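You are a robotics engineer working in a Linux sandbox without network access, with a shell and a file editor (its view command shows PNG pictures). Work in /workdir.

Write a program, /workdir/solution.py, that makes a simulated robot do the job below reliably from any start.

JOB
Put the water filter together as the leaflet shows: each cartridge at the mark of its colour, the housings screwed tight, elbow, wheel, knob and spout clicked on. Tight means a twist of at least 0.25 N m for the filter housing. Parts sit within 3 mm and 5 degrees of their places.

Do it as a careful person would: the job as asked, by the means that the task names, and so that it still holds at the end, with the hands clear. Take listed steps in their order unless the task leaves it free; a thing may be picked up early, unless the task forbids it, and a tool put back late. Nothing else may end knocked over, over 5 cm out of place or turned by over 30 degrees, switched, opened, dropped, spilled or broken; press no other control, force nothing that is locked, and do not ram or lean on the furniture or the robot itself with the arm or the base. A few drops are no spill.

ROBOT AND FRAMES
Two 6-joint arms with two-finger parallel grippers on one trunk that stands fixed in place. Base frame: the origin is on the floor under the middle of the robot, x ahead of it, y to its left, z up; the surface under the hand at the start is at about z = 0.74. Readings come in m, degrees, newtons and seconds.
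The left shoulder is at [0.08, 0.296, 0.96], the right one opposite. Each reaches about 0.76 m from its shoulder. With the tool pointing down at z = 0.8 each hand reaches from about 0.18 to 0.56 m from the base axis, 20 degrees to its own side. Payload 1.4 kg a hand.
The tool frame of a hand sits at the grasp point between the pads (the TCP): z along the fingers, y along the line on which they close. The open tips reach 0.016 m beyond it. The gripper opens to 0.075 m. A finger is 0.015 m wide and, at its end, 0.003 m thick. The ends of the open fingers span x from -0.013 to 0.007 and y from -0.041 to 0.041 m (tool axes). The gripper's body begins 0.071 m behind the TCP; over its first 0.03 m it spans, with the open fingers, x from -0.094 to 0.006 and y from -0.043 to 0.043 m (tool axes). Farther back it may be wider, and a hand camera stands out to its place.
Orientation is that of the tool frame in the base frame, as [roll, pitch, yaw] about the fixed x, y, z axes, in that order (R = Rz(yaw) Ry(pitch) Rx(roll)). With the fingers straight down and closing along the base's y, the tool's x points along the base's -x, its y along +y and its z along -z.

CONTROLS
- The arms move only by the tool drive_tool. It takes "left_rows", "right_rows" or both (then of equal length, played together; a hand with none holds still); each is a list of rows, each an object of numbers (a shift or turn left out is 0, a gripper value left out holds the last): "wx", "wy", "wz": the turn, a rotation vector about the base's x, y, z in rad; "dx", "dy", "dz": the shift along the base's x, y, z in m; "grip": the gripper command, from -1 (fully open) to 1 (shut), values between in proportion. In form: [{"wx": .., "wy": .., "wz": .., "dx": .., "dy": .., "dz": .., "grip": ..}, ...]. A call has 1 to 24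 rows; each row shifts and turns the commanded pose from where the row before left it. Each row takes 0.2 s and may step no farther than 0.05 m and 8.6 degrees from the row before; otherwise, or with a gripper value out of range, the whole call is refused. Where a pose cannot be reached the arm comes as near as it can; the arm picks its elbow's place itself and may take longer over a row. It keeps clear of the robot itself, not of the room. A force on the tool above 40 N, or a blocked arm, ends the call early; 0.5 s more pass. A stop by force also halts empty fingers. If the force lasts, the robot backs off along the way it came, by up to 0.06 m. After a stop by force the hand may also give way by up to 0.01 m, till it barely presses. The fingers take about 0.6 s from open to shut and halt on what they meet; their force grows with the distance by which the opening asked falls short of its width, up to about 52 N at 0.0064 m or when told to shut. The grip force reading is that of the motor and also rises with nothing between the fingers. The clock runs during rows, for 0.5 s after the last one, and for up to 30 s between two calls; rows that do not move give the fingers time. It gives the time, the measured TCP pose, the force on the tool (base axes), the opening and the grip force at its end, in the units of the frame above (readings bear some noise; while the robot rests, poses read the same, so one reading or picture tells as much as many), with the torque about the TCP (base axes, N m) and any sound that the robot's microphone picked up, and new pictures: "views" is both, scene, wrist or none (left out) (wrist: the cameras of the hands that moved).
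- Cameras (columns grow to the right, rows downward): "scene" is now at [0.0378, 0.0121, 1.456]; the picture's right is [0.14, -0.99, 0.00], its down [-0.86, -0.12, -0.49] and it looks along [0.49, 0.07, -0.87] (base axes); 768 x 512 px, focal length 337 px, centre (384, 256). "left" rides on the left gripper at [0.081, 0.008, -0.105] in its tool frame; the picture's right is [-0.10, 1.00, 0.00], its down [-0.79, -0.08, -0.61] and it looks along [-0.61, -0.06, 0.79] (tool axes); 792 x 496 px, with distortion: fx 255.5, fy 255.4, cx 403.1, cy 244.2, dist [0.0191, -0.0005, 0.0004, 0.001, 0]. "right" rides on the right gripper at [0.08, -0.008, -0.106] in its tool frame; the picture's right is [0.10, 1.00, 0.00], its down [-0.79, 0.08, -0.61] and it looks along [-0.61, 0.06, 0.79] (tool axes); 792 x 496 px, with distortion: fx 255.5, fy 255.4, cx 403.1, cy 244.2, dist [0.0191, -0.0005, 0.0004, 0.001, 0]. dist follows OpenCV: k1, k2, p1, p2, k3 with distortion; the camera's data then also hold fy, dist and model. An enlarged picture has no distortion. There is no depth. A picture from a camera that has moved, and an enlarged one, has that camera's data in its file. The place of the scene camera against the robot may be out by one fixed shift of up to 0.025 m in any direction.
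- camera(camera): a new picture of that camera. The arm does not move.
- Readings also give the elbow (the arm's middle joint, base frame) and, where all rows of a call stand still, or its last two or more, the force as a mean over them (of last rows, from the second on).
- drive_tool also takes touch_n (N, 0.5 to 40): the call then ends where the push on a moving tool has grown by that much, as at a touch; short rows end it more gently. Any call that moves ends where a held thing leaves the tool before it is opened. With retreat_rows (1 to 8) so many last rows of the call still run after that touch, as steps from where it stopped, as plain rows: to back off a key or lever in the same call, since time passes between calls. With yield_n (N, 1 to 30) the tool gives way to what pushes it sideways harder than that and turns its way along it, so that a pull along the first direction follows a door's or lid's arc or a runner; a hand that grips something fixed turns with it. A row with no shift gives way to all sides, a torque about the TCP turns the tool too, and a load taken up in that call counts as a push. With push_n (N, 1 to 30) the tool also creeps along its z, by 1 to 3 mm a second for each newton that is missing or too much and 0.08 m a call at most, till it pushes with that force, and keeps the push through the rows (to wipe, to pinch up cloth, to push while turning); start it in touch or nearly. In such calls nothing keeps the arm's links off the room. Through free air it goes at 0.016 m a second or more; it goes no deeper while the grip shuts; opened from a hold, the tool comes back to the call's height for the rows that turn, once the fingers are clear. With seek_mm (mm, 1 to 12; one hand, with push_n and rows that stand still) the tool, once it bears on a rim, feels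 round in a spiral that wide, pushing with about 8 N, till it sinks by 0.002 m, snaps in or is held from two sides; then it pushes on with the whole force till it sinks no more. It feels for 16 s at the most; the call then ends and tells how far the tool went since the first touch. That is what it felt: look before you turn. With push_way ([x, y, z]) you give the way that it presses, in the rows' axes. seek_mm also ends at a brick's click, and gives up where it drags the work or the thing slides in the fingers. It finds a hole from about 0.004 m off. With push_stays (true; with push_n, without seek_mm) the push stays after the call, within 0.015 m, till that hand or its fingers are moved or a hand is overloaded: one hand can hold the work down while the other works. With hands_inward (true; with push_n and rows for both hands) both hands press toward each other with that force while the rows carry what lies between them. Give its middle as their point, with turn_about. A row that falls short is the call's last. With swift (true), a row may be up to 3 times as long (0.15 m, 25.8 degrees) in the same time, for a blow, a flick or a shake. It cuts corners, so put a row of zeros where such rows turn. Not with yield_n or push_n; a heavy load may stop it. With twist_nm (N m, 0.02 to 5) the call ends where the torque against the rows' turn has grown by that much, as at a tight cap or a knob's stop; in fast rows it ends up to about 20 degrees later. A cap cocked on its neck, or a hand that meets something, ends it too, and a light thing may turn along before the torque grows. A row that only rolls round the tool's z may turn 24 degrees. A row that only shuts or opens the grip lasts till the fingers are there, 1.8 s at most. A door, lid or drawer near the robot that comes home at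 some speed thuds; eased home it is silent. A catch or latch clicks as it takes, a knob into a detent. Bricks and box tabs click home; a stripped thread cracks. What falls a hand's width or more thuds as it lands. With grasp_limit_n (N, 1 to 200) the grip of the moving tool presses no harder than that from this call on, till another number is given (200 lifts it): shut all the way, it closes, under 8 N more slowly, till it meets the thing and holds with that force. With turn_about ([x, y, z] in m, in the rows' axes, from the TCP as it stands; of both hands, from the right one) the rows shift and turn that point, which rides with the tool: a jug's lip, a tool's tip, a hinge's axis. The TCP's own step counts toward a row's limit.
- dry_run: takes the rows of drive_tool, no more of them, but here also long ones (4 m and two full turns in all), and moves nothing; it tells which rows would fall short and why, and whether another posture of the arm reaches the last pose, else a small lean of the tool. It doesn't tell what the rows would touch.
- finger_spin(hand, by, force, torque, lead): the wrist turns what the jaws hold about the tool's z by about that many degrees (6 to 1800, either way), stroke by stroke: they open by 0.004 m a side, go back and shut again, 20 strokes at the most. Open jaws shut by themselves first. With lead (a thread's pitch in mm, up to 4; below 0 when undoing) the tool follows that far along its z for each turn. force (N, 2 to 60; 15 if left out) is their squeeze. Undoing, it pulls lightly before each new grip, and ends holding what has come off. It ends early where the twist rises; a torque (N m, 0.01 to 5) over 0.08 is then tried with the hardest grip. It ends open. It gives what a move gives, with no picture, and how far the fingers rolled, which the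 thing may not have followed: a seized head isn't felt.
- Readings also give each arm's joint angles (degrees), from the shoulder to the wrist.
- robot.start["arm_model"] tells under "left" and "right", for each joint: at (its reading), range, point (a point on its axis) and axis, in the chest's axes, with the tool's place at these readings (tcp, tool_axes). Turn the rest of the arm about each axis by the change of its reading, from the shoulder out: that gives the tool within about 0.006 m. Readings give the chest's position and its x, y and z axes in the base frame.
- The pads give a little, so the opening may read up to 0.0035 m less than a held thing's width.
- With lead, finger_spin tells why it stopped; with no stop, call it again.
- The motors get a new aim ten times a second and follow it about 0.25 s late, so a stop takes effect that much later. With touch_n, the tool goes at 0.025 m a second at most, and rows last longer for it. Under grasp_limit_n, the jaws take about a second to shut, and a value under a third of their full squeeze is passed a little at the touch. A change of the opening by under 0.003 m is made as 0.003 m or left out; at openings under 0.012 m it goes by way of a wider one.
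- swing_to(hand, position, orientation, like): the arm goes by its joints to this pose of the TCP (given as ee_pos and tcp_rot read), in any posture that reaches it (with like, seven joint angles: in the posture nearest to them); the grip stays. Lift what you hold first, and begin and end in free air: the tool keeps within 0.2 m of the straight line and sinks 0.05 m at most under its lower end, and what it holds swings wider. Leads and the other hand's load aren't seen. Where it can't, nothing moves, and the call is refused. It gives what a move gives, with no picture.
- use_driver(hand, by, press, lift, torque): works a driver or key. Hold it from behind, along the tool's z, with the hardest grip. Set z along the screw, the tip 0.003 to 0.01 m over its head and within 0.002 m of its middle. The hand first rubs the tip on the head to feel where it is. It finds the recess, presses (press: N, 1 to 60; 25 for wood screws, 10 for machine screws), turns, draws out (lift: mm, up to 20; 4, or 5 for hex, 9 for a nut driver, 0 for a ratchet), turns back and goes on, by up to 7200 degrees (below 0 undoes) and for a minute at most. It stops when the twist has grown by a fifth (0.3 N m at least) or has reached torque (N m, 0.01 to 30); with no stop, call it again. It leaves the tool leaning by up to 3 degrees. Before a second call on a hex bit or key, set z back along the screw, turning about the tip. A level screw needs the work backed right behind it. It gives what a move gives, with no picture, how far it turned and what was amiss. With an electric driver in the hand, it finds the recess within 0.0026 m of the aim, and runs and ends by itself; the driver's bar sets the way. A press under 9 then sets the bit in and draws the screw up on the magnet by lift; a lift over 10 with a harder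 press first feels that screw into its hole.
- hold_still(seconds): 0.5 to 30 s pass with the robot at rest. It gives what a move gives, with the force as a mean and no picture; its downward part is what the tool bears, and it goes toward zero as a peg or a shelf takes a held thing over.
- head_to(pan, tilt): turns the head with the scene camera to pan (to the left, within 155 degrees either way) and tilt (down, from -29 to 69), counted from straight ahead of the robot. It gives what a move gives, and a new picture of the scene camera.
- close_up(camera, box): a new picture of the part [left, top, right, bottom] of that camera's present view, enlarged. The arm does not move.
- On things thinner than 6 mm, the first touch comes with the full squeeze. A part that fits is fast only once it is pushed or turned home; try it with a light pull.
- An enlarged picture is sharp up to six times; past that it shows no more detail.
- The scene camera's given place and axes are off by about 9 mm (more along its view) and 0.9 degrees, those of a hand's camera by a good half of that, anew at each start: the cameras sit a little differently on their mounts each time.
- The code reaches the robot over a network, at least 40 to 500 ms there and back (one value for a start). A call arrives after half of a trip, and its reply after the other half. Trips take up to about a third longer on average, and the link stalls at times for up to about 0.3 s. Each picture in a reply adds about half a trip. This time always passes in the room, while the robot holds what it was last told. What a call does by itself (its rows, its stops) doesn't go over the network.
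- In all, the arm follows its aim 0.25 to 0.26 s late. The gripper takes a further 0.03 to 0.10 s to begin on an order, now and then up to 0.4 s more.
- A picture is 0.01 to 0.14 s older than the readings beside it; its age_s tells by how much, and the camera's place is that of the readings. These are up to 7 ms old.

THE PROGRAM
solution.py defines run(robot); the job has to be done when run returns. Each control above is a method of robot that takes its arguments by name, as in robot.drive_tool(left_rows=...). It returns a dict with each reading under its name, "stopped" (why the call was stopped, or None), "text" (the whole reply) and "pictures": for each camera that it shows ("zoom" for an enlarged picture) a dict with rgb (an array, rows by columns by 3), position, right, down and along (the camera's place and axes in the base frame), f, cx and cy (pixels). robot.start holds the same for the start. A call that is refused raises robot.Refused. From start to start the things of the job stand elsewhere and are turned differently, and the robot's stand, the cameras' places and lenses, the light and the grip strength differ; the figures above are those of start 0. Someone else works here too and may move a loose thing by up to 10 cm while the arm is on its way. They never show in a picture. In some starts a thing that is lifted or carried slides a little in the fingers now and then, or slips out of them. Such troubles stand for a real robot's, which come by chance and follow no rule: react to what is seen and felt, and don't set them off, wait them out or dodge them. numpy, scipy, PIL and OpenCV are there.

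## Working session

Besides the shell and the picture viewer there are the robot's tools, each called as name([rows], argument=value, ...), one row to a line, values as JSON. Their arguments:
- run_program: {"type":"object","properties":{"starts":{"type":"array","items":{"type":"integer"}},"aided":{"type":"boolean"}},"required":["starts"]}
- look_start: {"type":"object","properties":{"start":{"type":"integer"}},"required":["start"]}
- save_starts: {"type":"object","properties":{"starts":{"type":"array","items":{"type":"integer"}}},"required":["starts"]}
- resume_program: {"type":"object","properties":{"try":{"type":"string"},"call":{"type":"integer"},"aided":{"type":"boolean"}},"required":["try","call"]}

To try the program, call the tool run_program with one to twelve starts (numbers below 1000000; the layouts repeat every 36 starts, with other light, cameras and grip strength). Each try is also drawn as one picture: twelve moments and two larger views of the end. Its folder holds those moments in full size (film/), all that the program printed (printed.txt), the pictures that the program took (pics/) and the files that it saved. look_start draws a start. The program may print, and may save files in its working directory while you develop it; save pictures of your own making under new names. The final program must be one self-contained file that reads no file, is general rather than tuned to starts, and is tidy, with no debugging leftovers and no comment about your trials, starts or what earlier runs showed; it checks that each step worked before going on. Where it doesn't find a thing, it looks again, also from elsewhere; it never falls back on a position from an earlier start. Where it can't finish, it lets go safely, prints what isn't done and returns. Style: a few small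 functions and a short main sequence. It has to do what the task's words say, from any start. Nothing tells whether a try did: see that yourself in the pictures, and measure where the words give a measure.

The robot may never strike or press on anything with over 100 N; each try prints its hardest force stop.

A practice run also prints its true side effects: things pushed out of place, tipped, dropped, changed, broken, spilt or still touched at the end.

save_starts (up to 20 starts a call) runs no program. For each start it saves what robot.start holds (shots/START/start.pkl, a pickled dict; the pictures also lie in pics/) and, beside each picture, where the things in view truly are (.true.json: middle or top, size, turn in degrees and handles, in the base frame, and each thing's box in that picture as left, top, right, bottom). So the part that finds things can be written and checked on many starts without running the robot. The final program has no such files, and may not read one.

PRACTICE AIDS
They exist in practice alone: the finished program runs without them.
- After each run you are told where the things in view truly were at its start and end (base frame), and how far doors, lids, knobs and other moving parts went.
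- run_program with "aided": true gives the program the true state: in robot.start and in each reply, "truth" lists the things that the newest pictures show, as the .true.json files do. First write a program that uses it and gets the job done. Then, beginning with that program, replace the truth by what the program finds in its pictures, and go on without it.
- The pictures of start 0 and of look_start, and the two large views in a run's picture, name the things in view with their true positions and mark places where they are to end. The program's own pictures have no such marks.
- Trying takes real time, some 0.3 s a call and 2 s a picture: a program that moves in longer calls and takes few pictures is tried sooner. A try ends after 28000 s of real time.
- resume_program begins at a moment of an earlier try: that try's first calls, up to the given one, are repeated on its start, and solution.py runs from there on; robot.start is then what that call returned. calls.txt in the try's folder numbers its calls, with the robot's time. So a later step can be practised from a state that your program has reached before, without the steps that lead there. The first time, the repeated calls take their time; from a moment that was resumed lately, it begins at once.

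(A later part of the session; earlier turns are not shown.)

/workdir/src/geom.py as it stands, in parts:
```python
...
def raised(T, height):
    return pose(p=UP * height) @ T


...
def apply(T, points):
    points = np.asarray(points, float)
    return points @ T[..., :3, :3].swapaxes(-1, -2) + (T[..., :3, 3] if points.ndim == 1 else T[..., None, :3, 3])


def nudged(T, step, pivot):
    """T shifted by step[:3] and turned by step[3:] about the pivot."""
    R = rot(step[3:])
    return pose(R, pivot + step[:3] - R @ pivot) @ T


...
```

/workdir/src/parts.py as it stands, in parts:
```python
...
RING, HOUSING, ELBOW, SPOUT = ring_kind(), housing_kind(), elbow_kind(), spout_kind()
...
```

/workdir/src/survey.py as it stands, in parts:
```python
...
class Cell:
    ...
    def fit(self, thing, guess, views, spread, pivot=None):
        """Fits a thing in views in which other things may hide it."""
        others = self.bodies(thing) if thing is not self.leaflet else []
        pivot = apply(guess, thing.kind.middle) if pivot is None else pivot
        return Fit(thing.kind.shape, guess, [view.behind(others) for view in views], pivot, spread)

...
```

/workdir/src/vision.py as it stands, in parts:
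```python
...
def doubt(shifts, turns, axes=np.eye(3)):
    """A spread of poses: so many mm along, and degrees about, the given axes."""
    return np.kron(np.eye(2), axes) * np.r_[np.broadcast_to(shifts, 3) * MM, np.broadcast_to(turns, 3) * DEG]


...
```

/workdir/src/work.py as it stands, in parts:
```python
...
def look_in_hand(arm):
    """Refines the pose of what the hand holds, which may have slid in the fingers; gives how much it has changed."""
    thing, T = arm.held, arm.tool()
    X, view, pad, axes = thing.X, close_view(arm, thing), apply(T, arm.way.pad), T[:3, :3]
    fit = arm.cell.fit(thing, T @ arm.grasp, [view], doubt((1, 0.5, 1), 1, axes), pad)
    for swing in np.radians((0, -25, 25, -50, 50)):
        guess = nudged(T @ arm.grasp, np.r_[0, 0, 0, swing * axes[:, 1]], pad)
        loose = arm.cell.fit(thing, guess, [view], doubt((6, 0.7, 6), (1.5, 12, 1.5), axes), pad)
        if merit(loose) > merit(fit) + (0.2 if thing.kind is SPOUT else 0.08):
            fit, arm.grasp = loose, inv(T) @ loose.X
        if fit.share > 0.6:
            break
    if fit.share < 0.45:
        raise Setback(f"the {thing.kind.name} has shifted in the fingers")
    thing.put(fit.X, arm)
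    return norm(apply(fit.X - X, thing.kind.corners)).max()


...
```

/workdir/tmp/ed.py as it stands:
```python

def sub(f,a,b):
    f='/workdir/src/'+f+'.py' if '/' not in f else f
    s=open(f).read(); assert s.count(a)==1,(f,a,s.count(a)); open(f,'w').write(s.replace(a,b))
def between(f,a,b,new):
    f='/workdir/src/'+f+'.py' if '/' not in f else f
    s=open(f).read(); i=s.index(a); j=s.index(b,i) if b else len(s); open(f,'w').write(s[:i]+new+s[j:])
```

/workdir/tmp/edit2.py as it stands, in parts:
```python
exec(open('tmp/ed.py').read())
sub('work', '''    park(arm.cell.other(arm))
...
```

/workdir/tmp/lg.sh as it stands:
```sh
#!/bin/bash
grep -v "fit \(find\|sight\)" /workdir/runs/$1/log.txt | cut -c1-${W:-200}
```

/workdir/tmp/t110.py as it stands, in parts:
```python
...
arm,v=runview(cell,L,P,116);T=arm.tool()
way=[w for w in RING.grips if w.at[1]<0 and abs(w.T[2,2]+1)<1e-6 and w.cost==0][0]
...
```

```bash
cd /workdir && cat src/plan.py src/survey.py
```

```text
# ---------------------------------------------------------------- planning

REGRIP = 3.0
LEEWAY = np.r_[2 * MM + 0.06 * norm(PROBES - (0.003, 0, 0.016)), [0.012] * 7]
TRUNK = Shape(box((-300, 165), (-425, 425), (0, 895)), box((-90, 50), (-70, 70), (895, 1600))), np.eye(4)


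def clearance(arm, q, opening, bodies, load=None):
    """For each posture, how far the arm and the points that it carries stay from the bodies and the table."""
    points, radii = arm.balls(q, opening)
    if load is not None:
        points, radii = np.concatenate([points, apply(arm.tool(q), load)], -2), np.r_[radii, np.zeros(len(load))]
    return (np.minimum(gaps(bodies, points), points[..., 2] - TABLE) - radii).min(-1)


def load_of(arm):
    return None if arm.held is None else apply(arm.held.local, arm.held.kind.corners)


def obstacles(arm, *without):
    return arm.cell.bodies(arm.held, *without) + arm.cell.other(arm).bodies() + [TRUNK]


def through(*stops):
    """A dense path through the given joint angles."""
    legs = [np.linspace(a, b, 2 + int(np.abs(b - a).max() / 0.035))[1:] for a, b in zip(stops, stops[1:])]
    return np.vstack([stops[0], *legs])


def route(arm, goal, bodies):
    """A path of joint angles to the goal that keeps the arm and its load clear of the bodies."""
    room = partial(clearance, arm, opening=arm.width, bodies=bodies, load=load_of(arm))
    ends = np.array([arm.q, goal])
    near = room(ends) - 1.5 * MM

    def lifted(q, height):
        T = arm.tool(q)
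        inward = unit((FOOT[arm.name] - T[:3, 3]) * [1, 1, 0])
        return arm.joints(pose(p=height * (UP + 0.5 * inward)) @ T)

    rng = np.random.default_rng(0)
    detours = [[]] + [[lifted(arm.q, a), lifted(goal, b)] for h in (0.03, 0.06, 0.1, 0.16) for a, b in ((h, 0), (0, h), (h, h))]
    for _ in range(120):
        a, b = [lifted(q, h) for q, h in zip(ends, rng.uniform(0, 0.15, 2))]
        detours.append([a, (a + b) / 2 + rng.normal(size=6) * 0.3 - [0, 0.3, 0, 0, 0, 0], b])
    for wanted in (0.025, 0.01):
        for vias in detours:
            path = through(arm.q, *vias, goal)
            if margin(path).min() >= min(0, margin(ends).min()) - 0.01:
                tool = arm.tool(path)[:, :3, 3]
                needed = np.min([gap + 0.2 * norm(tool - end) for gap, end in zip(near, tool[[0, -1]])], 0).clip(max=wanted)
                if (room(path) >= needed).all():
                    return path
    raise Setback(f"no free way for the {arm.name} arm")


def travel(arm, T, *extra):
    goal = arm.joints(T)
    if np.abs(goal - arm.q).max() > 1.5 * DEG:
        arm.follow(route(arm, goal, obstacles(arm) + list(extra)), 0.8)


def park(arm, *extra):
    """Moves an arm to its side, out of the head camera's view."""
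    side = SIDE[arm.name]
    travel(arm, pose(tool_axes(1.4 * side), (0.12, 0.58 * side, 1.0)), *extra)


def lookouts(arm, points, count, rng):
    """Postures, as unlike as can be, from which the hand's camera sees the points from well clear of everything."""
    n, middle = 3000, points.mean(0)
    heading = bearing(middle - FOOT[arm.name]) + rng.uniform(-0.7, 0.7, n)
    R = tool_axes(heading, rng.uniform(0.1, 1.0, n)) @ rz(rng.uniform(-0.5, 0.5, n))
    q = arm.joints(pose(R, middle * [1, 1, 0] + rng.uniform((-0.25, -0.25, 0.88), (0.05, 0.25, 1.02), (n, 3))))
    q = q[margin(q) > 0.2]
    C = arm.camera(q)
    seen = np.array([Lens(arm.picture, T).shows(points, 50).mean() for T in C])
    q = q[(seen > 0.75) & (norm(C[:, :3, 3] - middle) < 0.36)][:250]
    q = q[clearance(arm, q, OPEN, obstacles(arm)) > 0.045]
    chosen = list(q[np.argsort(norm(q - q.mean(0)))[:1]]) if len(q) else []
    while 0 < len(chosen) < count:
        chosen.append(q[norm(q[:, None] - chosen).min(1).argmax()])
    return chosen


def above(T, far=0.085):
    """A pose on the way to T, from above and behind."""
    return pose(p=far * unit(UP - T[..., :3, 2])) @ T


def stances(arm, thing, X, ways, rise, slack=OPEN, spin=True):
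    """For each pose X of a thing and each way to hold it: how awkward that is, and the tool's pose.

    What counts is the room round the hand, the joints' distance from their stops, and the likeness to recent mishaps.
    """
    spins = pose(rz(circle(1 if not (thing.kind.round and spin) else 24 if len(X) > 1 else 72)))
    T = X[:, None, None] @ spins @ np.array([way.T for way in ways])[:, None]
    cost = np.full(T.shape[:3], np.inf)
    at = np.nonzero((T[..., 2, 2] < 0.1) & (np.abs(T[..., 2, 1]) < 0.72) & (margin(inverse(arm.name, T)) > -0.05))
    opening = np.array([min(way.opening, way.width + slack) for way in ways])[at[1]]
    bodies, itself = arm.cell.bodies(thing) + [TRUNK], [(thing.kind.shape, np.eye(4))]
    room, tightness = np.full(len(opening), np.inf), np.zeros(len(opening))
    for move, own in ((np.copy, itself), (partial(above, far=0.03), itself), (above, itself), (partial(raised, height=rise), [])):
        left = np.flatnonzero((room > 0.05) & (tightness < 3))
        for some in np.array_split(left, 1 + len(left) // 300):
            q = arm.joints(move(T[tuple(index[some] for index in at)]))
            points, radii = arm.balls(q, opening[some])
            gap = np.min([gaps(bodies, points), gaps(own, apply(inv(X[at[0][some]]), points)) + 3 * MM, points[..., 2] - TABLE], 0)
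            room[some] = np.minimum(room[some], margin(q))
            tightness[some] = np.maximum(tightness[some], (LEEWAY / (gap - radii).clip(1e-5)).max(1))
    posture = 3 * T[at][:, 2, 1] ** 2 + 0.3 * np.abs(arm.joints(T[at])[:, 4:]).sum(1)
    repeat = sum(np.exp(4 * ((T[at] * failed)[:, :3, :3].sum((1, 2)) - 3)) for failed in arm.mishaps)
    cost[at] = np.where((room > 0.05) & (tightness < 3), tightness ** 2 + 0.1 / room + posture + repeat, np.inf)
    best = cost.argmin(2)[..., None]
    return np.take_along_axis(cost, best, 2)[..., 0] + [way.cost for way in ways], np.take_along_axis(T, best[..., None, None], 2)[:, :, 0]


def free_places(cell, thing):
    """Poses in which a thing could be put down between the arms, clear of everything."""
    kind = thing.kind
    spots = lattice(np.arange(0.26, 0.6, 0.02), np.arange(-0.5, 0.5, 0.02), TABLE)
    room = np.minimum(gaps(cell.bodies(thing), spots + UP * 0.005, 0.15), inside(cell.outline, spots))
    chosen = []
    for i in np.argsort(norm(spots - (0.35, 0, TABLE)) * 0.1 - room.clip(max=kind.radius + 0.05)):
        if room[i] > 0.6 * kind.radius + 0.02 and all(norm(spots[i] - spot) > 0.075 for spot in chosen) and len(chosen) < 24:
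            chosen.append(spots[i])
    X = (pose(p=chosen)[:, None] @ [X for X in kind.layings(12) if X[2, 2] > -0.9]).reshape(-1, 4, 4)
    corners = apply(X, kind.corners)
    return X[np.minimum(gaps(cell.bodies(thing), corners), inside(cell.outline, corners)).min(1) > 0.015]


def swivels(thing, seat):
    """The angles by which a thing can stand turned on its seat and from there be turned back past its neighbours."""
    if thing.kind is not SPOUT:
        return np.zeros(1)
    cell, angles = thing.cell, np.radians(np.outer((1, -1), np.arange(15, 271, 15)))
    room = gaps(cell.bodies(thing, cell.base), apply(cell.base.X @ seat @ pose(rz(angles)), thing.kind.corners)).min(-1)
    return np.r_[0, angles[np.cumprod(room > 0.012, 1) > 0]]


class Plan:
    """The least awkward way to bring a thing to its seat, putting it down and taking it anew where that helps."""

    def __init__(self, thing, seat, rise):
        self.cell, self.thing, self.rise, angles = thing.cell, thing, rise, swivels(thing, seat)
        self.seats, self.turning = self.cell.base.X @ seat @ pose(rz(angles)), (angles != 0) * REGRIP + np.abs(angles)
        self.places, self.rest = np.zeros((0, 4, 4)), np.zeros(0)

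    def widen(self):
        """Adds the places on the table, each with the cost of the rest of the way from there."""
        ways, arms = self.thing.kind.grips, self.cell.arms
        seating = {arm: self.seating(arm, ways)[0].min(0) for arm in arms}
        self.places = free_places(self.cell, self.thing)
        self.handling = {arm: stances(arm, self.thing, self.places, ways, 0.04)[0] for arm in arms}
        self.rest = np.full(len(self.places), np.inf)
        for _ in range(3):
            self.rest = REGRIP + np.min([(self.handling[arm] + self.onward(arm, seating[arm])).min(1) for arm in arms], 0)

    def seating(self, arm, ways):
        cost, T = stances(arm, self.thing, self.seats, ways, self.rise, SLACK)
        return cost + self.turning[:, None], T

    def onward(self, arm, seating):
        """For each way to hold, the cost of the rest of the way."""
        return np.minimum(seating, (self.handling[arm] + self.rest[:, None]).min(0)) if len(self.places) else seating

    def take(self):
        """The arm, the way to hold and the tool's pose with which to pick the thing up."""
        ways, options = self.thing.kind.grips, []
        for arm in self.cell.arms:
            cost, T = stances(arm, self.thing, self.thing.X[None], ways, 0.05)
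            options += zip(cost[0] + self.onward(arm, self.seating(arm, ways)[0].min(0)), [arm] * len(ways), ways, T[0])
        cost, *choice = min(options, key=lambda option: option[0])
        if cost > 2.5 * REGRIP and not len(self.places):
            self.widen()
            return self.take() if len(self.places) else choice
        if cost == np.inf:
            raise Setback(f"the {self.thing.kind.name} is out of reach")
        return choice

    def bring(self, arm, aside=False):
        """Whether the thing, as it is held, goes to its seat now, and its pose there, on the table or where it came from."""
        way = copy.copy(arm.way)
        for spare in (0, 6, 15):  # Where it sits too deep in the fingers, their tips may touch down first.
            way.T = inv(self.thing.local) @ shift(0, 0, -spare)
            cost, T = self.seating(arm, [way])
            cost += np.inf if aside else 0
            if cost.min() == np.inf and not len(self.places):
                self.widen()
            if len(self.places):
                more = stances(arm, self.thing, self.places, [way], 0.04)
                cost, T = np.r_[cost, more[0] + self.rest.clip(max=100)[:, None]], np.r_[T, more[1]]
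            if cost.min() < np.inf:
                return cost.argmin() < len(self.seats), T[cost.argmin(), 0] @ inv(way.T)
        return False, self.thing.origin


def best_hold(thing, ways):
    """The arm and the way to hold that get at a thing on its seat most easily."""
    ways, options = ways + [way.narrowed() for way in ways], []
    for arm in thing.cell.arms:
        cost, T = stances(arm, thing, thing.X[None], ways, 0)
        options += zip(cost[0], [arm] * len(ways), ways, T[0])
    cost, arm, way, T = min(options, key=lambda option: option[0])
    if cost == np.inf:
        raise Setback(f"no hand gets at the {thing.kind.name}")
    thing.put(T @ inv(way.T), thing.carrier)
    return arm, way


def stroke(thing, ways, angle):
    """The arm and the way to hold that turn a thing on its seat furthest towards the angle, and how far that is."""
    angles, options = np.linspace(0, angle, 2 + int(abs(angle) / (15 * DEG))), []
    for arm in thing.cell.arms:
        cost = np.maximum.accumulate(stances(arm, thing, thing.X @ pose(rz(angles)), ways, 0, spin=False)[0])
        merits = (3 * np.abs(angles) + REGRIP * (angles == angle))[:, None] - cost
        i, j = np.unravel_index(merits[1:].argmax(), merits[1:].shape)
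        options.append((merits[i + 1, j], arm, ways[j], angles[i + 1]))
    best, *choice = max(options, key=lambda option: option[0])
    if best == -np.inf:
        raise Setback(f"no hand gets at the {thing.kind.name}")
    return choice


# ---------------------------------------------------------------- finding things

TINT = np.array([[1 / 3, 1, 0], [1 / 3, -1, -1], [1 / 3, 0, 1]], np.float32)


class Thing:
    """One thing of the kit. Its pose counts from its carrier: the base, the arm that holds it, or nothing."""

    def __init__(self, cell, kind):
        self.cell, self.kind, self.seat, self.origin = cell, kind, None, None
        self.forget()

    def forget(self):
        self.carrier, self.local, self.fast = None, None, False

    @property
    def X(self):
        return self.frame() @ self.local

    def frame(self):
        return np.eye(4) if self.carrier is None else self.carrier.tool() if isinstance(self.carrier, Arm) else self.carrier.X

    def put(self, X, carrier=None):
        self.carrier = carrier
        self.local = inv(self.frame()) @ X

    @property
    def middle(self):
        return apply(self.X, self.kind.middle)

    @property
    def body(self):
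        return self.kind.shape, self.X


def tints(view):
    """Each pixel's colour as counted from the table's."""
    spots = lattice(np.arange(0.24, 0.76, 0.02), np.arange(-0.56, 0.57, 0.02), TABLE)
    colours = sample(view.log, view.pixels(spots[view.shows(spots)])[None])[0]
    blueness = colours[:, 2] - colours[:, 0]
    table = np.median(colours[blueness >= np.percentile(blueness, 55)], 0)
    return (view.log - table) @ TINT


def likeness(tint, colour):
    """From 0 to 1, how near tints come to a colour."""
    tolerance = np.r_[0.33, [0.025 + 0.22 * norm(colour[1:])] * 2] + [0, 0.015, 0.015] * np.array(colour[0] < -0.7)
    return np.exp(-0.5 * (((tint - colour) / tolerance) ** 2).sum(-1)).astype(np.float32)


def table_top(view):
    """The table's outline, as far as the view shows it."""
    spots = np.stack(np.meshgrid(np.arange(0.05, 1.0, 0.01), np.arange(-0.9, 0.9, 0.01), TABLE, indexing="ij"), -1)[:, :, 0]
    tint = sample(tints(view), view.pixels(spots))
    plain = (np.abs(tint) < (0.5, 0.05, 0.05)).all(-1) & view.shows(spots)
    plain = cv2.morphologyEx(plain.astype(np.uint8), cv2.MORPH_OPEN, np.ones((3, 3)))
    _, labels, stats, _ = cv2.connectedComponentsWithStats(plain)
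    return ConvexHull(spots[(plain > 0) & (stats[labels, cv2.CC_STAT_AREA] > 150)][:, :2]).equations


def inside(outline, points):
    """How far points lie inside an outline."""
    return -(points[..., :2] @ outline[:, :2].T + outline[:, 2]).max(-1)


def colour_map(kind, view, known):
    """From 0 to 1, how like the kind's colour each pixel is; 0 on the known bodies."""
    like = likeness(tints(view), kind.colour)
    for shape, X in known:
        for solid in shape.solids:
            cv2.fillConvexPoly(like, cv2.convexHull(view.pixels(apply(X, solid.corners)).round().astype(np.int32)), 0)
    return cv2.GaussianBlur(like, (0, 0), 0.8)


def seen_dots(kind, X, eye):
    dots = apply(X, kind.dots)
    return dots[~hidden([(kind.shape, X)], dots, eye)]


def proposals(kind, view, spots, like, count):
    """Up to so many poses, at different spots and likeliest first, at which the view has the kind's colour."""
    near = cv2.dilate(like, np.ones((5, 5)))
    scores, poses = [0.12], [np.zeros((4, 4))]
    for turned in kind.layings(60 if kind.large else 12):
        dots, blanks = seen_dots(kind, turned, view.eye - spots.mean(0)), apply(turned, kind.blanks)
        at = spots[sample(near, view.pixels((spots + dots[len(dots) // 2])[:, None]))[:, 0] > 0.15] if len(dots) > 4 else []
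        if len(at):
            values = sample(like, view.pixels(at[:30000, None] + np.r_[dots, blanks]))
            score = values[:, :len(dots)].mean(1) - values[:, len(dots):].sum(1) / max(1, len(blanks))
            best = np.argsort(-score)[:300]
            scores += list(score[best])
            poses += list(pose(p=at[best]) @ turned)
    scores, poses, chosen = np.array(scores), np.array(poses), []
    sights = unit(apply(poses, kind.middle) - view.eye)
    while len(chosen) < count and scores.argmax():
        chosen.append(poses[scores.argmax()])
        apart = norm(sights - sights[scores.argmax()])[1:] * norm(chosen[-1][:3, 3] - view.eye)
        scores[1:][apart < min(0.7 * kind.radius, 0.06)] = 0
    return chosen


def lookalikes(kind, X, view):
    """The ways in which a kind may lie where the view shows something like pose X, each laid on the edges there."""
    middle, spread = apply(X, kind.middle), doubt(np.array([400, 400, 15]) * kind.radius, (1, 1, 5))
    sight, level, found = middle - view.eye, apply(X, kind.corners)[:, 2].min(), []
    for Y in kind.layings(24):
        height = level + apply(Y, kind.middle)[2]
        pivot = middle + sight * (height - middle[2]) / sight[2]
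        Y = pose(p=np.r_[pivot[:2], level]) @ Y
        trace = Trace(view, kind.shape, Y, pivot)
        if len(trace.uv) > 20:
            step, score = search(trace, spread)
            found.append((score, nudged(Y, step, pivot)))
    return [Y for _, Y in sorted(found, key=lambda option: -option[0])[:6]]


class Cell:
    """The robot, and what it knows of the things on the table."""

    def __init__(self, robot):
        self.robot, self.arms, self.outline, self.chance = robot, [], None, np.random.default_rng(0)
        self.arms, self.head = [Arm(self, hand) for hand in SIDE], Head(self)
        new = partial(Thing, self)
        self.base, self.leaflet, self.rest, self.block, self.wheel, self.knob, self.elbow, self.spout = map(
            new, (BASE, LEAFLET, REST, BLOCK, WHEEL, KNOB, ELBOW, SPOUT))
        self.rings, self.cartridges, self.housings = [list(map(new, kinds)) for kinds in ([RING] * 3, CARTRIDGES, [HOUSING] * 3)]
        self.things = [self.base, self.leaflet, self.rest, self.block, *self.rings, *self.housings, *self.cartridges,
                       self.wheel, self.knob, self.spout, self.elbow]

    def other(self, arm):
        return self.arms[arm is self.arms[0]]

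    def bodies(self, *without):
        return [thing.body for thing in self.things if thing.local is not None and thing not in without
                and (thing.carrier is not self.base or self.base.local is not None)]

    def fit(self, thing, guess, views, spread, pivot=None):
        """Fits a thing in views in which other things may hide it."""
        others = self.bodies(thing) if thing is not self.leaflet else []
        pivot = apply(guess, thing.kind.middle) if pivot is None else pivot
        return Fit(thing.kind.shape, guess, [view.behind(others) for view in views], pivot, spread)

    def spots(self, thing):
        """The places where a thing may be: on the table or on top of something, and a part within reach."""
        step = 0.008 if thing.kind.large else 0.006
        spots = lattice(np.arange(0.1, 0.95, step), np.arange(-0.8, 0.8, step), TABLE)
        reach = norm((spots[:, None] - list(FOOT.values()))[..., :2]).min(1)
        spots = spots[(inside(self.outline, spots) > 0) & (reach < (0.78 if thing.kind.grips else 1))]
        for under, half, height in ((self.rest, (0.14, 0.03), 14), (self.base, (0.2, 0.06), DECK)):
            if under.local is not None and thing.kind.grips:
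                spots[(np.abs(apply(inv(under.X), spots)[:, :2]) < half).all(1), 2] += height * MM
        return spots

    def find(self, thing, eye, view):
        """Looks for a thing in a view and checks each likely place in an enlarged one."""
        kind, fits = thing.kind, []
        backdrops = [other for other in self.things if other.kind.large and likeness(other.kind.colour, kind.colour) < 0.15]
        like = colour_map(kind, view, self.bodies(thing, *backdrops) + view.screens)
        places = [[X] for X in proposals(kind, view, self.spots(thing), like, 6)]
        if kind is SPOUT and self.block.local is not None:
            places.insert(0, list(leaning(raised(upright(self.block.X), 4 * MM), circle(24), 4)))
        if kind is SPOUT and thing.seat is not None:
            places.insert(0, list(leaning(self.base.X @ thing.seat, circle(24), 2)))
        for guesses in places:
            close = eye.zoom(np.vstack([apply(X, kind.corners) for X in guesses]), 0.02 + min(0.04, 0.6 * kind.radius))
            spread = doubt((4, 4, 1.5), (1, 1, 6))
            if kind.large:
                guesses += [guesses[0] @ pose(rz(math.pi))] * (kind is BASE)
                spread = doubt((20, 20, 1.5), (0.5, 0.5, 4)) if self.head.level_known else doubt(12, (1, 1, 3))
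            elif len(guesses) == 1:
                guesses = lookalikes(kind, guesses[0], close.behind(self.bodies(thing)))
            for fit in [self.fit(thing, X, [close], spread) for X in guesses]:
                dots = seen_dots(kind, fit.X, view.eye)
                taken = any(norm(apply(fit.X - X, kind.middle)) < 0.012 for shape, X in self.bodies(thing) if shape is kind.shape)
                if len(dots) and sample(like, view.pixels(dots)[None]).mean() > 0.1 and not taken:
                    fits.append(fit)
            if max(map(merit, fits), default=0) > 0.7:
                break
        best = max(fits, key=merit, default=None)
        if best is not None and merit(best) > 0.55:
            thing.put(best.X)
        return best


def leaning(hole, yaw, degrees):
    """The spout's pose in a hole, where it leans towards its outlet."""
    return hole @ pose(rz(yaw)) @ shift(-degrees / 3, 0, 0) @ pose(ry(degrees * DEG))


def merit(fit):
    return fit.share * min(1, fit.count / 60) + 1e-4 * fit.count
```

```bash
cd /workdir && cat src/parts.py src/arm.py
```

```text
# ---------------------------------------------------------------- the kit (sizes in mm, z up as mounted)

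DECK, SLACK = 35, 8 * MM
NECKS = (-100, -15, 70)
# Colours are lightness, red less green and blue less green, in logs and counted from the table's.
WHITE, BLACK, GREY, WOOD = (0.45, 0.13, -0.11), (-0.8, 0.1, -0.06), (-0.1, 0.12, -0.07), (-0.2, 0.37, -0.41)
LEAF, NAVY, SCARLET, LEMON = (-0.5, -0.41, -0.46), (-0.65, -0.14, 0.23), (-0.46, 0.75, -0.34), (-0.05, 0.3, -0.95)
UPRIGHT, INVERTED, ON_SIDE = rx(np.radians([0, 180, 90]))


class Kind:
    """A sort of thing: its shape, its colour at some dots, the ways it can lie and the ways to hold it."""

    def __init__(self, name, shape, colour, dots, lies=(UPRIGHT,), grips=(), round_=False, blanks=np.zeros((0, 3))):
        self.name, self.shape, self.colour, self.round = name, shape, np.array(colour), round_
        self.dots, self.blanks, self.corners = np.array(dots) * MM, np.array(blanks) * MM, shape.corners()
        self.middle = (self.corners.min(0) + self.corners.max(0)) / 2
        self.radius = norm(self.corners - self.middle).max()
        self.lies = [pose(R, np.r_[-(R @ self.middle)[:2], -(self.corners @ R[2]).min()]) for R in lies]
        self.grips, self.large = list(grips), self.radius > 0.12

    def layings(self, count):
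        """Its poses on a level surface, turned in so many ways where that makes a difference."""
        return np.vstack([pose(rz(circle(1 if self.round and abs(lie[2, 2]) > 0.9 else count))) @ lie for lie in self.lies])


class Grip:
    """A way to hold: the pads' point `pad` lies at `at`, the tool's axes are R, and the jaws close to `width`."""

    def __init__(self, at, R, pad, width, cost=0.0, play=18):
        self.T = shift(*at) @ pose(R) @ shift(-pad[0], 0, -pad[1])
        self.width, self.opening, self.cost = width * MM, min(75, width + play) * MM, cost
        self.at, self.pad = np.array(at) * MM, np.array([pad[0], 0, pad[1]]) * MM

    def narrowed(self):
        """The same way to hold, for a tight spot."""
        way = copy.copy(self)
        way.opening, way.cost = min(self.opening, self.width + SLACK), self.cost + 2
        return way


def grips(at, pad, width, leans, headings=(0,), **more):
    return [Grip(at, tool_axes(h * DEG, lean * DEG), pad, width, **more) for h in headings for lean in leans]


def blind(lean):
    """The cost of a lean at which a tall thing hides its own foot from the hand's camera."""
    return 0.7 * (-60 < lean < -15)


def on_flanks(along_x, along_z):
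    """The two ways in which a flat thing lies, sloping by so much along its x and z as it gets thinner."""
    return [rx(side * math.pi / 2) @ turn_onto(np.array([along_x, side, along_z]), np.array([0, side, 0])) for side in (1, -1)]


def hoop(radius, *heights):
    return np.vstack([rz(circle(8))[..., 0] * radius + z * UP for z in heights])


def base_kind():
    shape = Shape(box((-198, 198), (-58, 58), (2, DECK - 2))).frame((0, 0, DECK - 5), (195, 55), 2, LIGHT, 1, 5)
    for x, y, r, h in [(x, 0, 5.7, 24) for x in NECKS] + [(-170, 28, 4.8, 14), (-170, -28, 2.8, 8), (160, -28, 3.8, 12)]:
        at = shift(x, y, DECK)
        shape.lathe([(0, 0), (r, 0), (r, h - 1.2), (r - 1.2, h), (0, h)], DARK, at).solids.append(Tube(0, h - 1, r, at=at))
    for x in NECKS:
        at = shift(x, 0, DECK)
        shape.lathe([(23, 16), (20.3, 16), (20.3, 0)], LIGHT, at, {1: LIGHT}).solids.append(Tube(-2, 16, 23, 20.3, at))
        shape.frame((x, -46, DECK + 0.2), (17, 7), 1, DARK)
    at = shift(160, 30, DECK)
    shape.lathe([(12, 0), (12, 22), (8, 22), (7, 21)], ANY, at, {1: ANY, 2: ANY}).solids.append(Tube(-2, 22, 12, at=at))
    dots = np.r_[lattice((-190, -140, -57, 28, 120, 188), (-48, 0, 48), DECK)]
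    blanks = np.r_[lattice((-222, 222), (-40, 0, 40), DECK), lattice((-150, -50, 50, 150), (-90, 90), DECK / 2)]
    return Kind("base", shape, WHITE, dots, blanks=blanks)


def leaflet_kind():
    def on_sheet(xs, heights):
        return lattice(xs, 0, heights) @ rx(30 * DEG)

    shape = Shape(Block(np.r_[lattice((-212, 212), (1, 200), 0), on_sheet((-212, 212), 300) + (0, 1, 0)]))
    shape.line((-208, 0, 0), (208, 0, 0), -UP, YELLOW)
    for side in (-1, 1):
        shape.line(*on_sheet(211 * side, (3, 130)), (side, 0, 0), YELLOW)
    dots = np.r_[on_sheet(np.linspace(-200, 200, 9), 9), on_sheet((-200, 200), (45, 90, 130))]
    blanks = np.r_[lattice(np.linspace(-200, 200, 7), -16, 0), on_sheet((-226, 226), (10, 50, 90))]
    return Kind("leaflet", shape, WHITE, dots, blanks=blanks)


def rest_kind():
    shape = Shape(box((-135, 135), (-22, 22), (0, 4)), *[box((-135, 135), ys, (0, 13.9)) for ys in ((-15, -9), (9, 15))])
    shape.frame((0, 0, 4), (135, 22), 3, YELLOW, 1).frame((0, 0, 0), (135, 22), 3, YELLOW, -1)
    return Kind("seal rest", shape, WOOD, lattice((-128, -90, -45, 0, 45, 90, 128), (-12, 0, 12), 14),
                blanks=lattice((-148, 148), (-15, 15), 5))


def block_kind():
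    shape = Shape(Tube(0, 33, 40)).lathe([(0, 0), (40, 0), (40, 33), (0, 33)], YELLOW, creases={2: ANY})
    return Kind("spout block", shape, WOOD, np.r_[hoop(33, 33), hoop(40, 15)], round_=True)


def ring_kind():
    shape = Shape(Tube(0, 3.5, 29.3, 25.3))
    shape.lathe([(25.45, 3.5), (25.45, 0), (29.65, 0), (29.65, 3.5), (25.45, 3.5), (25.45, 0)], RED)
    ways = [way for y in (27.4, -27.4) for pad, cost in (((2.5, 12), 0), ((3, 14.8), 1))
            for way in grips((0, y, 2), pad, 4, range(0, 51, 10), cost=cost, play=9)]
    return Kind("ring", shape, SCARLET, hoop(27.4, 3.5), grips=ways, round_=True)


def cartridge_kind(name, colour, cue):
    profile = [(6.3, 10), (6.3, 2), (8, 0), (18.9, 0), (18.9, 6), (18.3, 6), (18.3, 84), (18.9, 84), (18.9, 90), (8, 90), (6.3, 88), (6.3, 80)]
    shape = Shape(Tube(0, 90, 18.4, 8)).lathe(profile, cue, creases={1: ANY, 3: ANY, 8: ANY, 10: LIGHT}, skip=(4, 5, 6, 7))
    ways = [way for lean in range(-60, 76, 15) for way in grips((0, 0, 68), (-3, 0), 36, [lean], cost=blind(lean))]
    ways += grips((0, 0, 85), (1, 11), 37, (63, 66, 69, 72, 75), cost=1.5)
    return Kind(name, shape, colour, np.r_[hoop(18, 10, 45, 80), hoop(13, 0, 90)], (UPRIGHT, ON_SIDE), ways, True)


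def housing_kind():
    shape = Shape(Tube(0, 16, 28.7, 24), Tube(16, 97, 27.7, 24), Tube(94, 98, 27), Tube(98, 118.5, 18.3))
    shape.lathe([(26.8, 2), (26.8, 0), (28.9, 0), (28.9, 16.2)], BLUE).band(28.9, 16.2, -1, BLUE)
    shape.lathe([(28.8, 16.2), (27.8, 94.3)], ANY).band(27.7, 94.3, 1, BLUE)
    shape.lathe([(27.7, 94.3), (27.7, 97.4), (27, 98.9), (18.5, 98.9), (18.5, 117.5), (17.3, 119), (0, 119)], BLUE)
    ways = [way for lean in range(-120, 121, 15)
            for way in grips((0, 0, 76), (-3, 0), 56, [lean], cost=max(0, lean - 60) / 25 + blind(lean))]
    ways += grips((0, 0, 55), (2, 11.5), 56, (-135, -120, -105, -90, 90, 105, 120, 135), cost=4, play=12)
    return Kind("housing", shape, NAVY, np.r_[hoop(28, 8, 97), hoop(18.5, 110), hoop(10, 120)], (UPRIGHT, ON_SIDE, INVERTED), ways, True)


def dial_kind(name, colour, cue, r, h, pads):
    shape = Shape(Tube(0, h - 0.5, r)).lathe([(0, 0), (r, 0), (r, h - 1.4), (r - 1.2, h), (0, h)], cue, creases={3: ANY})
    ways = [way for z, pad, cost in pads for way in grips((0, 0, z), pad, 2 * r, range(-60, 91, 10), cost=cost)]
    return Kind(name, shape, colour, np.r_[hoop(0.7 * r, 0, h), hoop(r, h / 2)], (UPRIGHT, INVERTED, ON_SIDE), ways, True)


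def elbow_kind():
    at = shift(0, 0, 25) @ pose(ry(math.pi / 2))
    shape = Shape(Tube(0, 33, 9.5, 6.4), Tube(12, 33, 9.5), Tube(0, 20, 8, at=at), Tube(20, 24, 6.4, at=at))
    shape.lathe([(5.1, 10), (5.1, 1.4), (6.4, 0), (9.5, 0), (9.5, 32.2), (7.7, 34), (0, 34)], ANY, creases={1: ANY, 3: ANY})
    shape.lathe([(8, 6), (8, 20), (6.4, 20), (6.4, 24), (3.4, 24), (3.4, 22)], ANY, at, {4: LIGHT})
    ways = grips((7.25, 0, 25), (1, 10), 33.5, (-90, -75, -60, -42, -30, -15, 0, 15, 30, 45, 55, 62, 75, 90), (90, -90))
    ways += grips((2, 0, 24), (-2, 4), 19, range(-60, 61, 15), (0, 180))
    ways += grips((7.25, 0, 25), (1, 10), 33.5, [55], (85.4, -85.4)) + grips((7.25, 0, 25), (1, 10), 33.5, [-42], (94.6, -94.6))
    lies = on_flanks(-0.08, 0)
    ways += [Grip((0, 0, 17), lie.T @ tool_axes(h * DEG, lean * DEG), (2, 11), 34)
             for lie in lies for h in (0, 180) for lean in (0, 15, 30, 45)]
    dots = np.r_[hoop(9.5, 4, 17, 30), apply(at, hoop(8, 12, 19) * MM) / MM]
    return Kind("elbow", shape, GREY, dots, (*lies, UPRIGHT), ways)


def spout_kind():
    shape = Shape(Tube(0, 40, 6), Tube(40, 66, 9), Tube(66, 126, 4))
    shape.lathe([(0, 0), (6, 0), (6, 40), (9, 40), (9, 66), (4, 70), (4, 126)], ANY, skip=(5,))
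    arch = [*((40, 0, 125.7) - 40 * ry(circle(16)[:9])[..., 0]), np.array([80, 0, 111])]
    for a, b in zip(arch, arch[1:]):
        at = pose(ry(math.atan2(*(b - a)[::2])), a * MM)
        shape.lathe([(4, 0), (4, norm(b - a))], ANY, at).solids.append(Tube(0, norm(b - a), 4, at=at))
    shape.lathe([(0, 0), (4, 0), (4, 2)], ANY, shift(*arch[-1]))
    ways = grips((0, 0, 54), (-3, 3), 18, (-30, -15, 50, 60, 68, 75), range(0, 360, 5))
    ways += grips((0, 0, 54), (0, 10), 18, (60, 68, 75, 90), (90, -90), cost=0.3)
    ways += grips((0, 0, 88), (-3, 3), 8, (66, 72, 78, 85), range(0, 360, 5), cost=1.5)
    ways += grips((0, 0, 88), (0, 10), 8, (72, 85), (90, -90), cost=1.8)
    return Kind("spout", shape, GREY, np.r_[hoop(9, 50, 60), hoop(4, 85, 110), arch + lattice(0, 4.5, 0), arch - lattice(0, 4.5, 0)], on_flanks(-0.045, -0.032), ways)


BASE, LEAFLET, REST, BLOCK = base_kind(), leaflet_kind(), rest_kind(), block_kind()
RING, HOUSING, ELBOW, SPOUT = ring_kind(), housing_kind(), elbow_kind(), spout_kind()
CARTRIDGES = [cartridge_kind("white cartridge", WHITE, ANY), cartridge_kind("black cartridge", BLACK, DARK),
              cartridge_kind("green cartridge", LEAF, GREEN)]
WHEEL = dial_kind("wheel", LEMON, YELLOW, 13.7, 13, [(8, (2, 12), 0)])
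KNOB = dial_kind("knob", BLACK, DARK, 14.7, 22, [(13, (0, 8), 0), (15, (1, 10), 0.3)])
# Ways to turn a part that stands on its seat, and to touch a spot with the tips of the shut fingers.
CAP_GRIPS = grips((0, 0, 113.5), (0, 8), 37.4, (20, 30, 40, 50), range(0, 360, 15), play=15)
SWIVEL_GRIPS = SPOUT.grips + grips((80, 0, 119), (0, 8), 8, (30, 45, 60, 75), range(0, 360, 15), cost=0.3, play=32)
TOUCHES = [way for lean in range(10, 61, 10) for way in grips((0, 0, 0), (5, 16), 0, [lean], cost=lean / 60, play=0)]


def finger_shape(width):
    """The fingers' edges as the hand's camera sees them, in the tool's frame."""
    shape = Shape()
    for side in (1, -1):
        back = [(6.2, side * (width / 2 + t), z) for z, t in zip((9, 2, -8, -16, -26, -36, -46), (3.7, 5.1, 6.6, 9.1, 13.4, 17.6, 21.8))]
        face = [(x, side * (width / 2 - 0.8 - x * 0.058), z) for x, z in ((-2, 13.2), (-6, 11.9), (-11, 7.8), (-17, 3.7), (-25, -5.2), (-35, -16.9))]
        for chain, out in ((back, side), (face, -side)):
            for a, b in zip(chain, chain[1:]):
                shape.line(a, b, (0, out, 0), DARK)
        shape.line((6.2, side * (width / 2 + 0.4), 15.2), (6.2, side * (width / 2 + 2), 15.2), (1, 0, 1), DARK)
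    return shape


# A finger in sections from tip to root: z, the x where it ends on its far side, and its thickness.
FINGER = [(16, 0, 3), (9, -11, 4), (-8, -28, 7), (-28, -46, 14.5), (-48, -62, 23)]
PALM = Shape(box((-85, -3), (-43, 43), (-85, -65)), box((-94, 6), (-30, 30), (-65, -62)), box((-92, -73), (-18, 18), (-115, -85)),
             Tube(-195, -85, 29, at=shift(-44, 0, 0)), box((-20, 55), (-14, 14), (-130, -112)))


def jaws_shape(width):
    shape = Shape()
    for side in (1, -1):
        rings = [[(x, side * (width / 2 + y), z) for x, y in ((6.5, -0.5), (6.5, t + 0.5), (far, -0.5), (far, t * 0.7))]
                 for z, far, t in FINGER]
        shape.solids += [Block(a + b) for a, b in zip(rings, rings[1:])]
        shape.solids.append(box((-94, 6), (side * width / 2, side * (width / 2 + 26)), (-65, -48)))
    return shape


def hand_probes():
    """Balls that wrap the hand: place, side of the finger that each rides on, and radius."""
    balls = []
    for side in (1, -1):
        for z in (16, 12, 6, -1, -8, -18, -28, -38, -48):
            far, t = [np.interp(-z, *np.array(FINGER)[:, [0, k]].T * [[-1], [1]]) for k in (1, 2)]
            for x in np.linspace(6.2, far, 2 + int(-far / 14)):
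                balls += [(x, side * y, z, side, max(0, -z * 0.04)) for y in (0, t * (1 - 0.3 * (6.2 - x) / (6.2 - far)))]
        balls += [(x, side * y, -58, side, 8) for x in np.linspace(-87, -1, 8) for y in (7, 17)]
    balls += [(x, y, -76, 0, 12) for x in np.linspace(-80, -8, 5) for y in np.linspace(-32, 32, 5)]
    balls += [(-44, 0, z, 0, 33) for z in (-110, -140, -170)] + [(-80, 0, -100, 0, 23)]
    balls += [(x, 0, -121, 0, 12) for x in (0, 20, 40, 60)] + [(88, y, -117, 0, 20) for y in (-7, 7)]
    balls = np.array(balls, float)
    return balls[:, :3] * MM, balls[:, 3], balls[:, 4] * MM


PROBES, PROBE_SIDES, PROBE_RADII = hand_probes()


# ---------------------------------------------------------------- the arms and cameras

ROW_KEYS = ("dx", "dy", "dz", "wx", "wy", "wz")
OPEN = 0.075
STIFFNESS = np.array([80.0, 80, 80, 10, 10, 10])
# What an arm's model may be out by: joint zeros, sag, the foot's pose and the camera's pose.
ARM_DOUBT = np.r_[np.array([1, 1.2, 1.2, 3.5, 3.5, 3.5]) * DEG, np.array([0.15, 0.2, 1, 1.2]) * DEG,
                  [15 * MM] * 3, [0.7 * DEG] * 3, [5 * MM] * 3, [0.5 * DEG] * 3]


class Setback(Exception):
    """A step has gone wrong, and may be tried again."""


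class Eye:
    """A camera; its pose is known once the robot has been calibrated."""

    def __init__(self, cell, name):
        self.cell, self.name, self.picture = cell, name, cell.robot.start["pictures"][name]

    def lens(self):
        return Lens(self.picture, self.camera())

    def whole(self):
        return View(self.cell.robot.camera(camera=self.name)["pictures"][self.name], self.camera(), self.screens())

    def zoom(self, points, border, detail=0.3 * MM):
        """An enlarged view of the points and a border round them, with no finer pixels there than `detail`."""
        lens = self.lens()
        uv = lens.pixels(np.vstack([points + border * way for way in (*lens.T[:3, :2].T, *-lens.T[:3, :2].T)])).clip(0, lens.size)
        finest = detail * lens.f[0] / norm(np.mean(points, 0) - lens.eye)
        size = lens.size * np.clip(max(finest, (np.ptp(uv, axis=0) / lens.size).max()), 1 / 6, 1)
        low = ((uv.min(0) + uv.max(0) - size) / 2).clip(0, lens.size - size)
        if size[0] > 0.85 * lens.size[0]:
            return self.whole()
        reply = self.cell.robot.close_up(camera=self.name, box=[int(v) for v in (*low, *(low + size))])
        return View(reply["pictures"]["zoom"], lens.T, self.screens())

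    def screens(self):
        return [body for arm in self.cell.arms for body in arm.bodies()]


class Head(Eye):
    def __init__(self, cell):
        super().__init__(cell, "scene")
        self.mount, self.level_known = np.eye(4), False

    def turn(self, pan, tilt):
        self.picture = self.cell.robot.head_to(pan=pan, tilt=tilt)["pictures"]["scene"]

    def camera(self):
        return camera_pose(self.picture) @ self.mount

    def level(self, X):
        """Corrects the camera's pose so that X, as seen by it, stands level on the table; gives X corrected."""
        C = self.camera()
        fix = nudged(np.eye(4), np.r_[0, 0, 0, rotvec(turn_onto(X[:3, 2], UP))], C[:3, 3])
        fix = raised(fix, TABLE - (fix @ X)[2, 3])
        self.mount, self.level_known = self.mount @ inv(C) @ fix @ C, True
        return fix @ X


class Arm(Eye):
    """An arm with its hand and camera. Joint angles are those read; poses are the true ones."""

    def __init__(self, cell, hand):
        super().__init__(cell, hand)
        self.errors, self.sightings, self.mishaps, self.heard = np.zeros(len(ARM_DOUBT)), [], [], ""
        self.held = self.way = self.grasp = None
        self.note(cell.robot.start)
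        self.aim = self.q
        self.mount = inv(pose_of(cell.robot.start, hand)) @ camera_pose(self.picture)

    def note(self, reply):
        self.q = inverse(self.name, pose_of(reply, self.name))
        self.width, self.squeeze = reply[self.name + "_gripper_width"], reply[self.name + "_gripper_force"]
        self.force, self.torque = np.array(reply[self.name + "_ft_force"]), np.array(reply[self.name + "_ft_torque"])

    def sag(self, q, errors):
        weight = torques(self.name, q, -10 * UP, [-0.044, 0, -0.11])
        return errors[:6] + weight * np.r_[0, errors[6:10], 0]

    def foot(self, errors):
        return nudged(np.eye(4), errors[10:16], FOOT[self.name])

    def tool(self, q=None, errors=None):
        q, errors = self.q if q is None else q, self.errors if errors is None else errors
        return self.foot(errors) @ forward(self.name, q + self.sag(q, errors))[0]

    def camera(self, q=None, errors=None):
        errors = self.errors if errors is None else errors
        return self.tool(q, errors) @ nudged(self.mount, errors[16:], self.mount[:3, 3])

    def joints(self, T):
        true = inverse(self.name, inv(self.foot(self.errors)) @ T)
        return true - self.sag(true - self.sag(true, self.errors), self.errors)

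    def within_reach(self, T, point):
        """Pose T, turned about a point of the tool by the few degrees that it may take to reach it."""
        turns = lattice(*[np.radians(range(-6, 7, 2))] * 3)
        poses = T @ pose(p=point) @ pose(Rotation.from_rotvec(turns).as_matrix()) @ pose(p=-point)
        return poses[(norm(turns) + (margin(self.joints(poses)) < -0.01)).argmin()]

    def links(self, q):
        """The elbow, wrist and cross joints."""
        return apply(self.foot(self.errors), forward(self.name, q + self.errors[:6])[1][..., 2:5, :])

    def balls(self, q, opening):
        """Balls that wrap the hand, the wrist and the forearm: places and radii."""
        hand = apply(self.tool(q), PROBES + np.multiply.outer(opening, np.outer(PROBE_SIDES, [0, 0.5, 0])))
        mix = np.array([(0.8, 0.2, 0), (0.6, 0.4, 0), (0.4, 0.6, 0), (0.2, 0.8, 0), (0, 1, 0), (0, 0.5, 0.5), (0, 0, 1)])
        return np.concatenate([hand, mix @ self.links(q)], -2), np.r_[PROBE_RADII, [0.055] * 7]

    def bodies(self):
        T, (elbow, wrist, cross) = self.tool(), self.links(self.q)
        crank = elbow + 0.06 * (rz(self.q[0]) @ ry(self.q[1] + self.q[2] - math.pi / 2))[:, 2]
        limbs = [Tube(-35, norm(b - a) / MM + 35, r, at=pose(turn_onto(UP, b - a), a))
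                 for a, b, r in ((FOOT[self.name], elbow, 60), (elbow, crank, 56), (crank, wrist, 45), (wrist, cross, 52))]
        return [(jaws_shape(self.width / MM), T), (PALM, T), (Shape(*limbs), np.eye(4))]

    def sight(self, fit, X, camera, floor, fingers=False):
        """Refines the arm's model by a fit of a thing whose pose X is known."""
        whiten = inv(np.linalg.cholesky(fit.covariance + floor @ floor.T))
        self.sightings.append((self.q, X @ inv(fit.X) @ camera, fit.pivot, whiten, fingers))
        q, seen, pivot, whiten, fingers = map(np.array, zip(*self.sightings))

        def misfit(x):
            errors = x * ARM_DOUBT
            frame = np.where(fingers[:, None, None], inv(self.tool(q, errors)), np.eye(4))
            steps = step_between(seen, frame @ self.camera(q, errors), pivot)
            return np.r_[x, np.einsum("nij,nj->ni", whiten, steps).ravel()]

        self.errors = least_squares(misfit, self.errors / ARM_DOUBT, ftol=1e-4).x * ARM_DOUBT

    def drive(self, path, free=True, grip=None, **guard):
        """Plays joint angles as rows, and gives whether the guard stopped them.

        In free air, the next rows make up for most of what these fell short.
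        """
        for first in range(0, len(path), 24):
            T = forward(self.name, np.vstack([self.aim, path[first:first + 24]]))[0]
            rows = [dict(zip(ROW_KEYS, map(float, step))) for step in step_between(T[:-1], T[1:], T[:-1, :3, 3])]
            if grip is not None:
                rows[0]["grip"] = float(1 - 2 * min(grip, OPEN) / OPEN)
            reply = self.cell.robot.drive_tool(**{self.name + "_rows": rows}, **guard)
            for arm in self.cell.arms:
                arm.note(reply)
            self.aim = self.q if reply["stopped"] else path[first:first + 24][-1]
            self.heard += reply.get("heard") or ""
            if reply["stopped"] and not guard:
                raise Setback(f"the {self.name} arm was stopped: {reply['stopped']}")
            if reply["stopped"]:
                return True
        if free:
            self.aim = self.aim + 0.6 * (self.q - self.aim)
        return False

    def follow(self, path, pace=1.0, **options):
        """Goes smoothly through a dense path of joint angles; pace 1 is the fastest."""
        path = path + np.outer(np.linspace(1, 0, len(path)), self.aim - path[0])
        T = forward(self.name, path)[0]
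        step = step_between(T[:-1], T[1:], T[:-1, :3, 3])
        effort = np.max([norm(step[:, :3]) / 0.045, norm(step[:, 3:]) / 0.135, np.abs(np.diff(path, axis=0)).max(1) / 0.18], 0)
        gone = np.r_[0, np.cumsum(effort / pace + 1e-9)]
        t = np.linspace(0, 1, 2 + int(1.35 * gone[-1]))[1:]
        t = gone[-1] * (t + 0.65 * t * (1 - t) * (2 * t - 1))
        return self.drive(np.array([np.interp(t, gone, column) for column in path.T]).T, **options)

    def line(self, A, B, count=12):
        step = step_between(A, B, A[:3, 3])
        return self.joints(np.array([nudged(A, step * t, A[:3, 3]) for t in np.linspace(0, 1, count)]))

    def glide(self, T, pace=0.25, **options):
        path = self.line(self.tool(), T)
        if margin(path).min() < min(0, margin(path[0])) - 0.03:
            raise Setback(f"the {self.name} arm cannot reach there")
        return self.follow(path, pace, **options)

    def settle(self, T, point, within=0.8 * MM, tries=5, vertical=1.0):
        """Brings a point of the tool to where it is at pose T; the joints' friction leaves a new error each time."""
        for _ in range(tries):
            if norm(apply(self.tool() - T, point) * (1, 1, vertical)) < within:
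                break
            self.glide(T)

    def straining(self, T, point, force):
        """The joint angles to aim at so that the soft joints exert a force at a point of the tool, at pose T."""
        q = self.joints(T)
        return q + torques(self.name, q, np.asarray(force)[..., None, :], point) / STIFFNESS

    def press(self, T, point, *forces):
        self.follow(through(self.aim, *self.straining(T, point, forces)), 0.4, free=False)

    def jaws(self, opening):
        self.drive(self.aim[None], False, opening)
```

```bash
cd /workdir && cp -r src src_bak10 && cat > tmp/e1.py <<'EOF'
exec(open('tmp/ed.py').read())
sub('work', '''    for swing in np.radians((0, -25, 25, -50, 50)):
        guess = nudged(T @ arm.grasp, np.r_[0, 0, 0, swing * axes[:, 1]], pad)
        loose = arm.cell.fit(thing, guess, [view], doubt((6, 0.7, 6), (1.5, 12, 1.5), axes), pad)
''', '''    roll, swings = (7, (0, -25, 25)) if thing.kind is RING else (1.5, (0, -25, 25, -50, 50))
    for swing in np.radians(swings):
        guess = nudged(T @ arm.grasp, np.r_[0, 0, 0, swing * axes[:, 1]], pad)
        loose = arm.cell.fit(thing, guess, [view], doubt((6, 0.7, 6), (roll, 12, roll), axes), pad)
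''')
sub('plan', '''        return False, self.thing.origin
''', '''        X = self.thing.origin @ arm.way.T @ self.thing.local
        lowest = apply(np.array([self.thing.origin, X]), self.thing.kind.corners)[..., 2].min(1)
        return False, raised(X, lowest[0] - lowest[1])
''')
EOF
python tmp/e1.py; cat tmp/t110.py; W=170 tmp/lg.sh 040_start508 | grep -v "  fit" | grep -n "SETBACK\|take spout\|trued" | head -50
```

```text
import sys
sys.path.insert(0,'/workdir/tmp')
from dev import *
run='040_start504';cell=ckcell(run,0);L,P=runpics(run)
arm,v=runview(cell,L,P,116);T=arm.tool()
way=[w for w in RING.grips if w.at[1]<0 and abs(w.T[2,2]+1)<1e-6 and w.cost==0][0]
X=T@inv(way.T);pad=apply(T,way.pad);axes=T[:3,:3]
ims=[draw(v,RING.shape,X)]
for sp in (doubt((6,0.7,6),(1.5,12,1.5),axes),doubt((6,0.7,6),(6,12,6),axes),doubt((4,2,4),(10,12,10),axes)):
  for swing in (0,-12,12):
    g=nudged(X,np.r_[0,0,0,swing*DEG*axes[:,1]],pad)
    f=Fit(RING.shape,g,[v],pad,sp);s=step_between(X,f.X,pad)
    print(swing,round(f.share,2),f.count,axes.T@s[:3]/MM,axes.T@s[3:]/DEG)
  ims.append(draw(v,RING.shape,f.X))
cv2.imwrite('/workdir/tmp/m.png',np.vstack([np.hstack(ims[:2]),np.hstack(ims[2:])]))
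41:[276 345s] SETBACK Setback('the ring hangs on its neck') ['persist', 'mount', 'lay']
270:[836 1209s] SETBACK Setback('the right arm was stopped: stopped in row 1 (right hand): the held thing left the tool; the commanded pose is now the measured one') ['persis
446:[1199 1781s] take spout right h-4 l57 [ 0.  0. 54.]
450:[1228 1846s] trued TRUE {}
465:[1256 1891s] trued TRUE {}
480:[1285 1936s] trued TRUE {}
496:[1315 1982s] trued TRUE {}
511:[1342 2028s] trued TRUE {}
526:[1371 2074s] trued TRUE {}
542:[1401 2120s] trued TRUE {}
557:[1430 2167s] trued TRUE {}
572:[1459 2215s] trued TRUE {}
588:[1488 2258s] trued TRUE {}
602:[1504 2274s] SETBACK Setback('the spout does not go on') ['persist', 'mount', 'plug', 'insert']
605:[1530 2318s] trued TRUE {}
620:[1559 2368s] trued TRUE {}
635:[1588 2418s] trued TRUE {}
```

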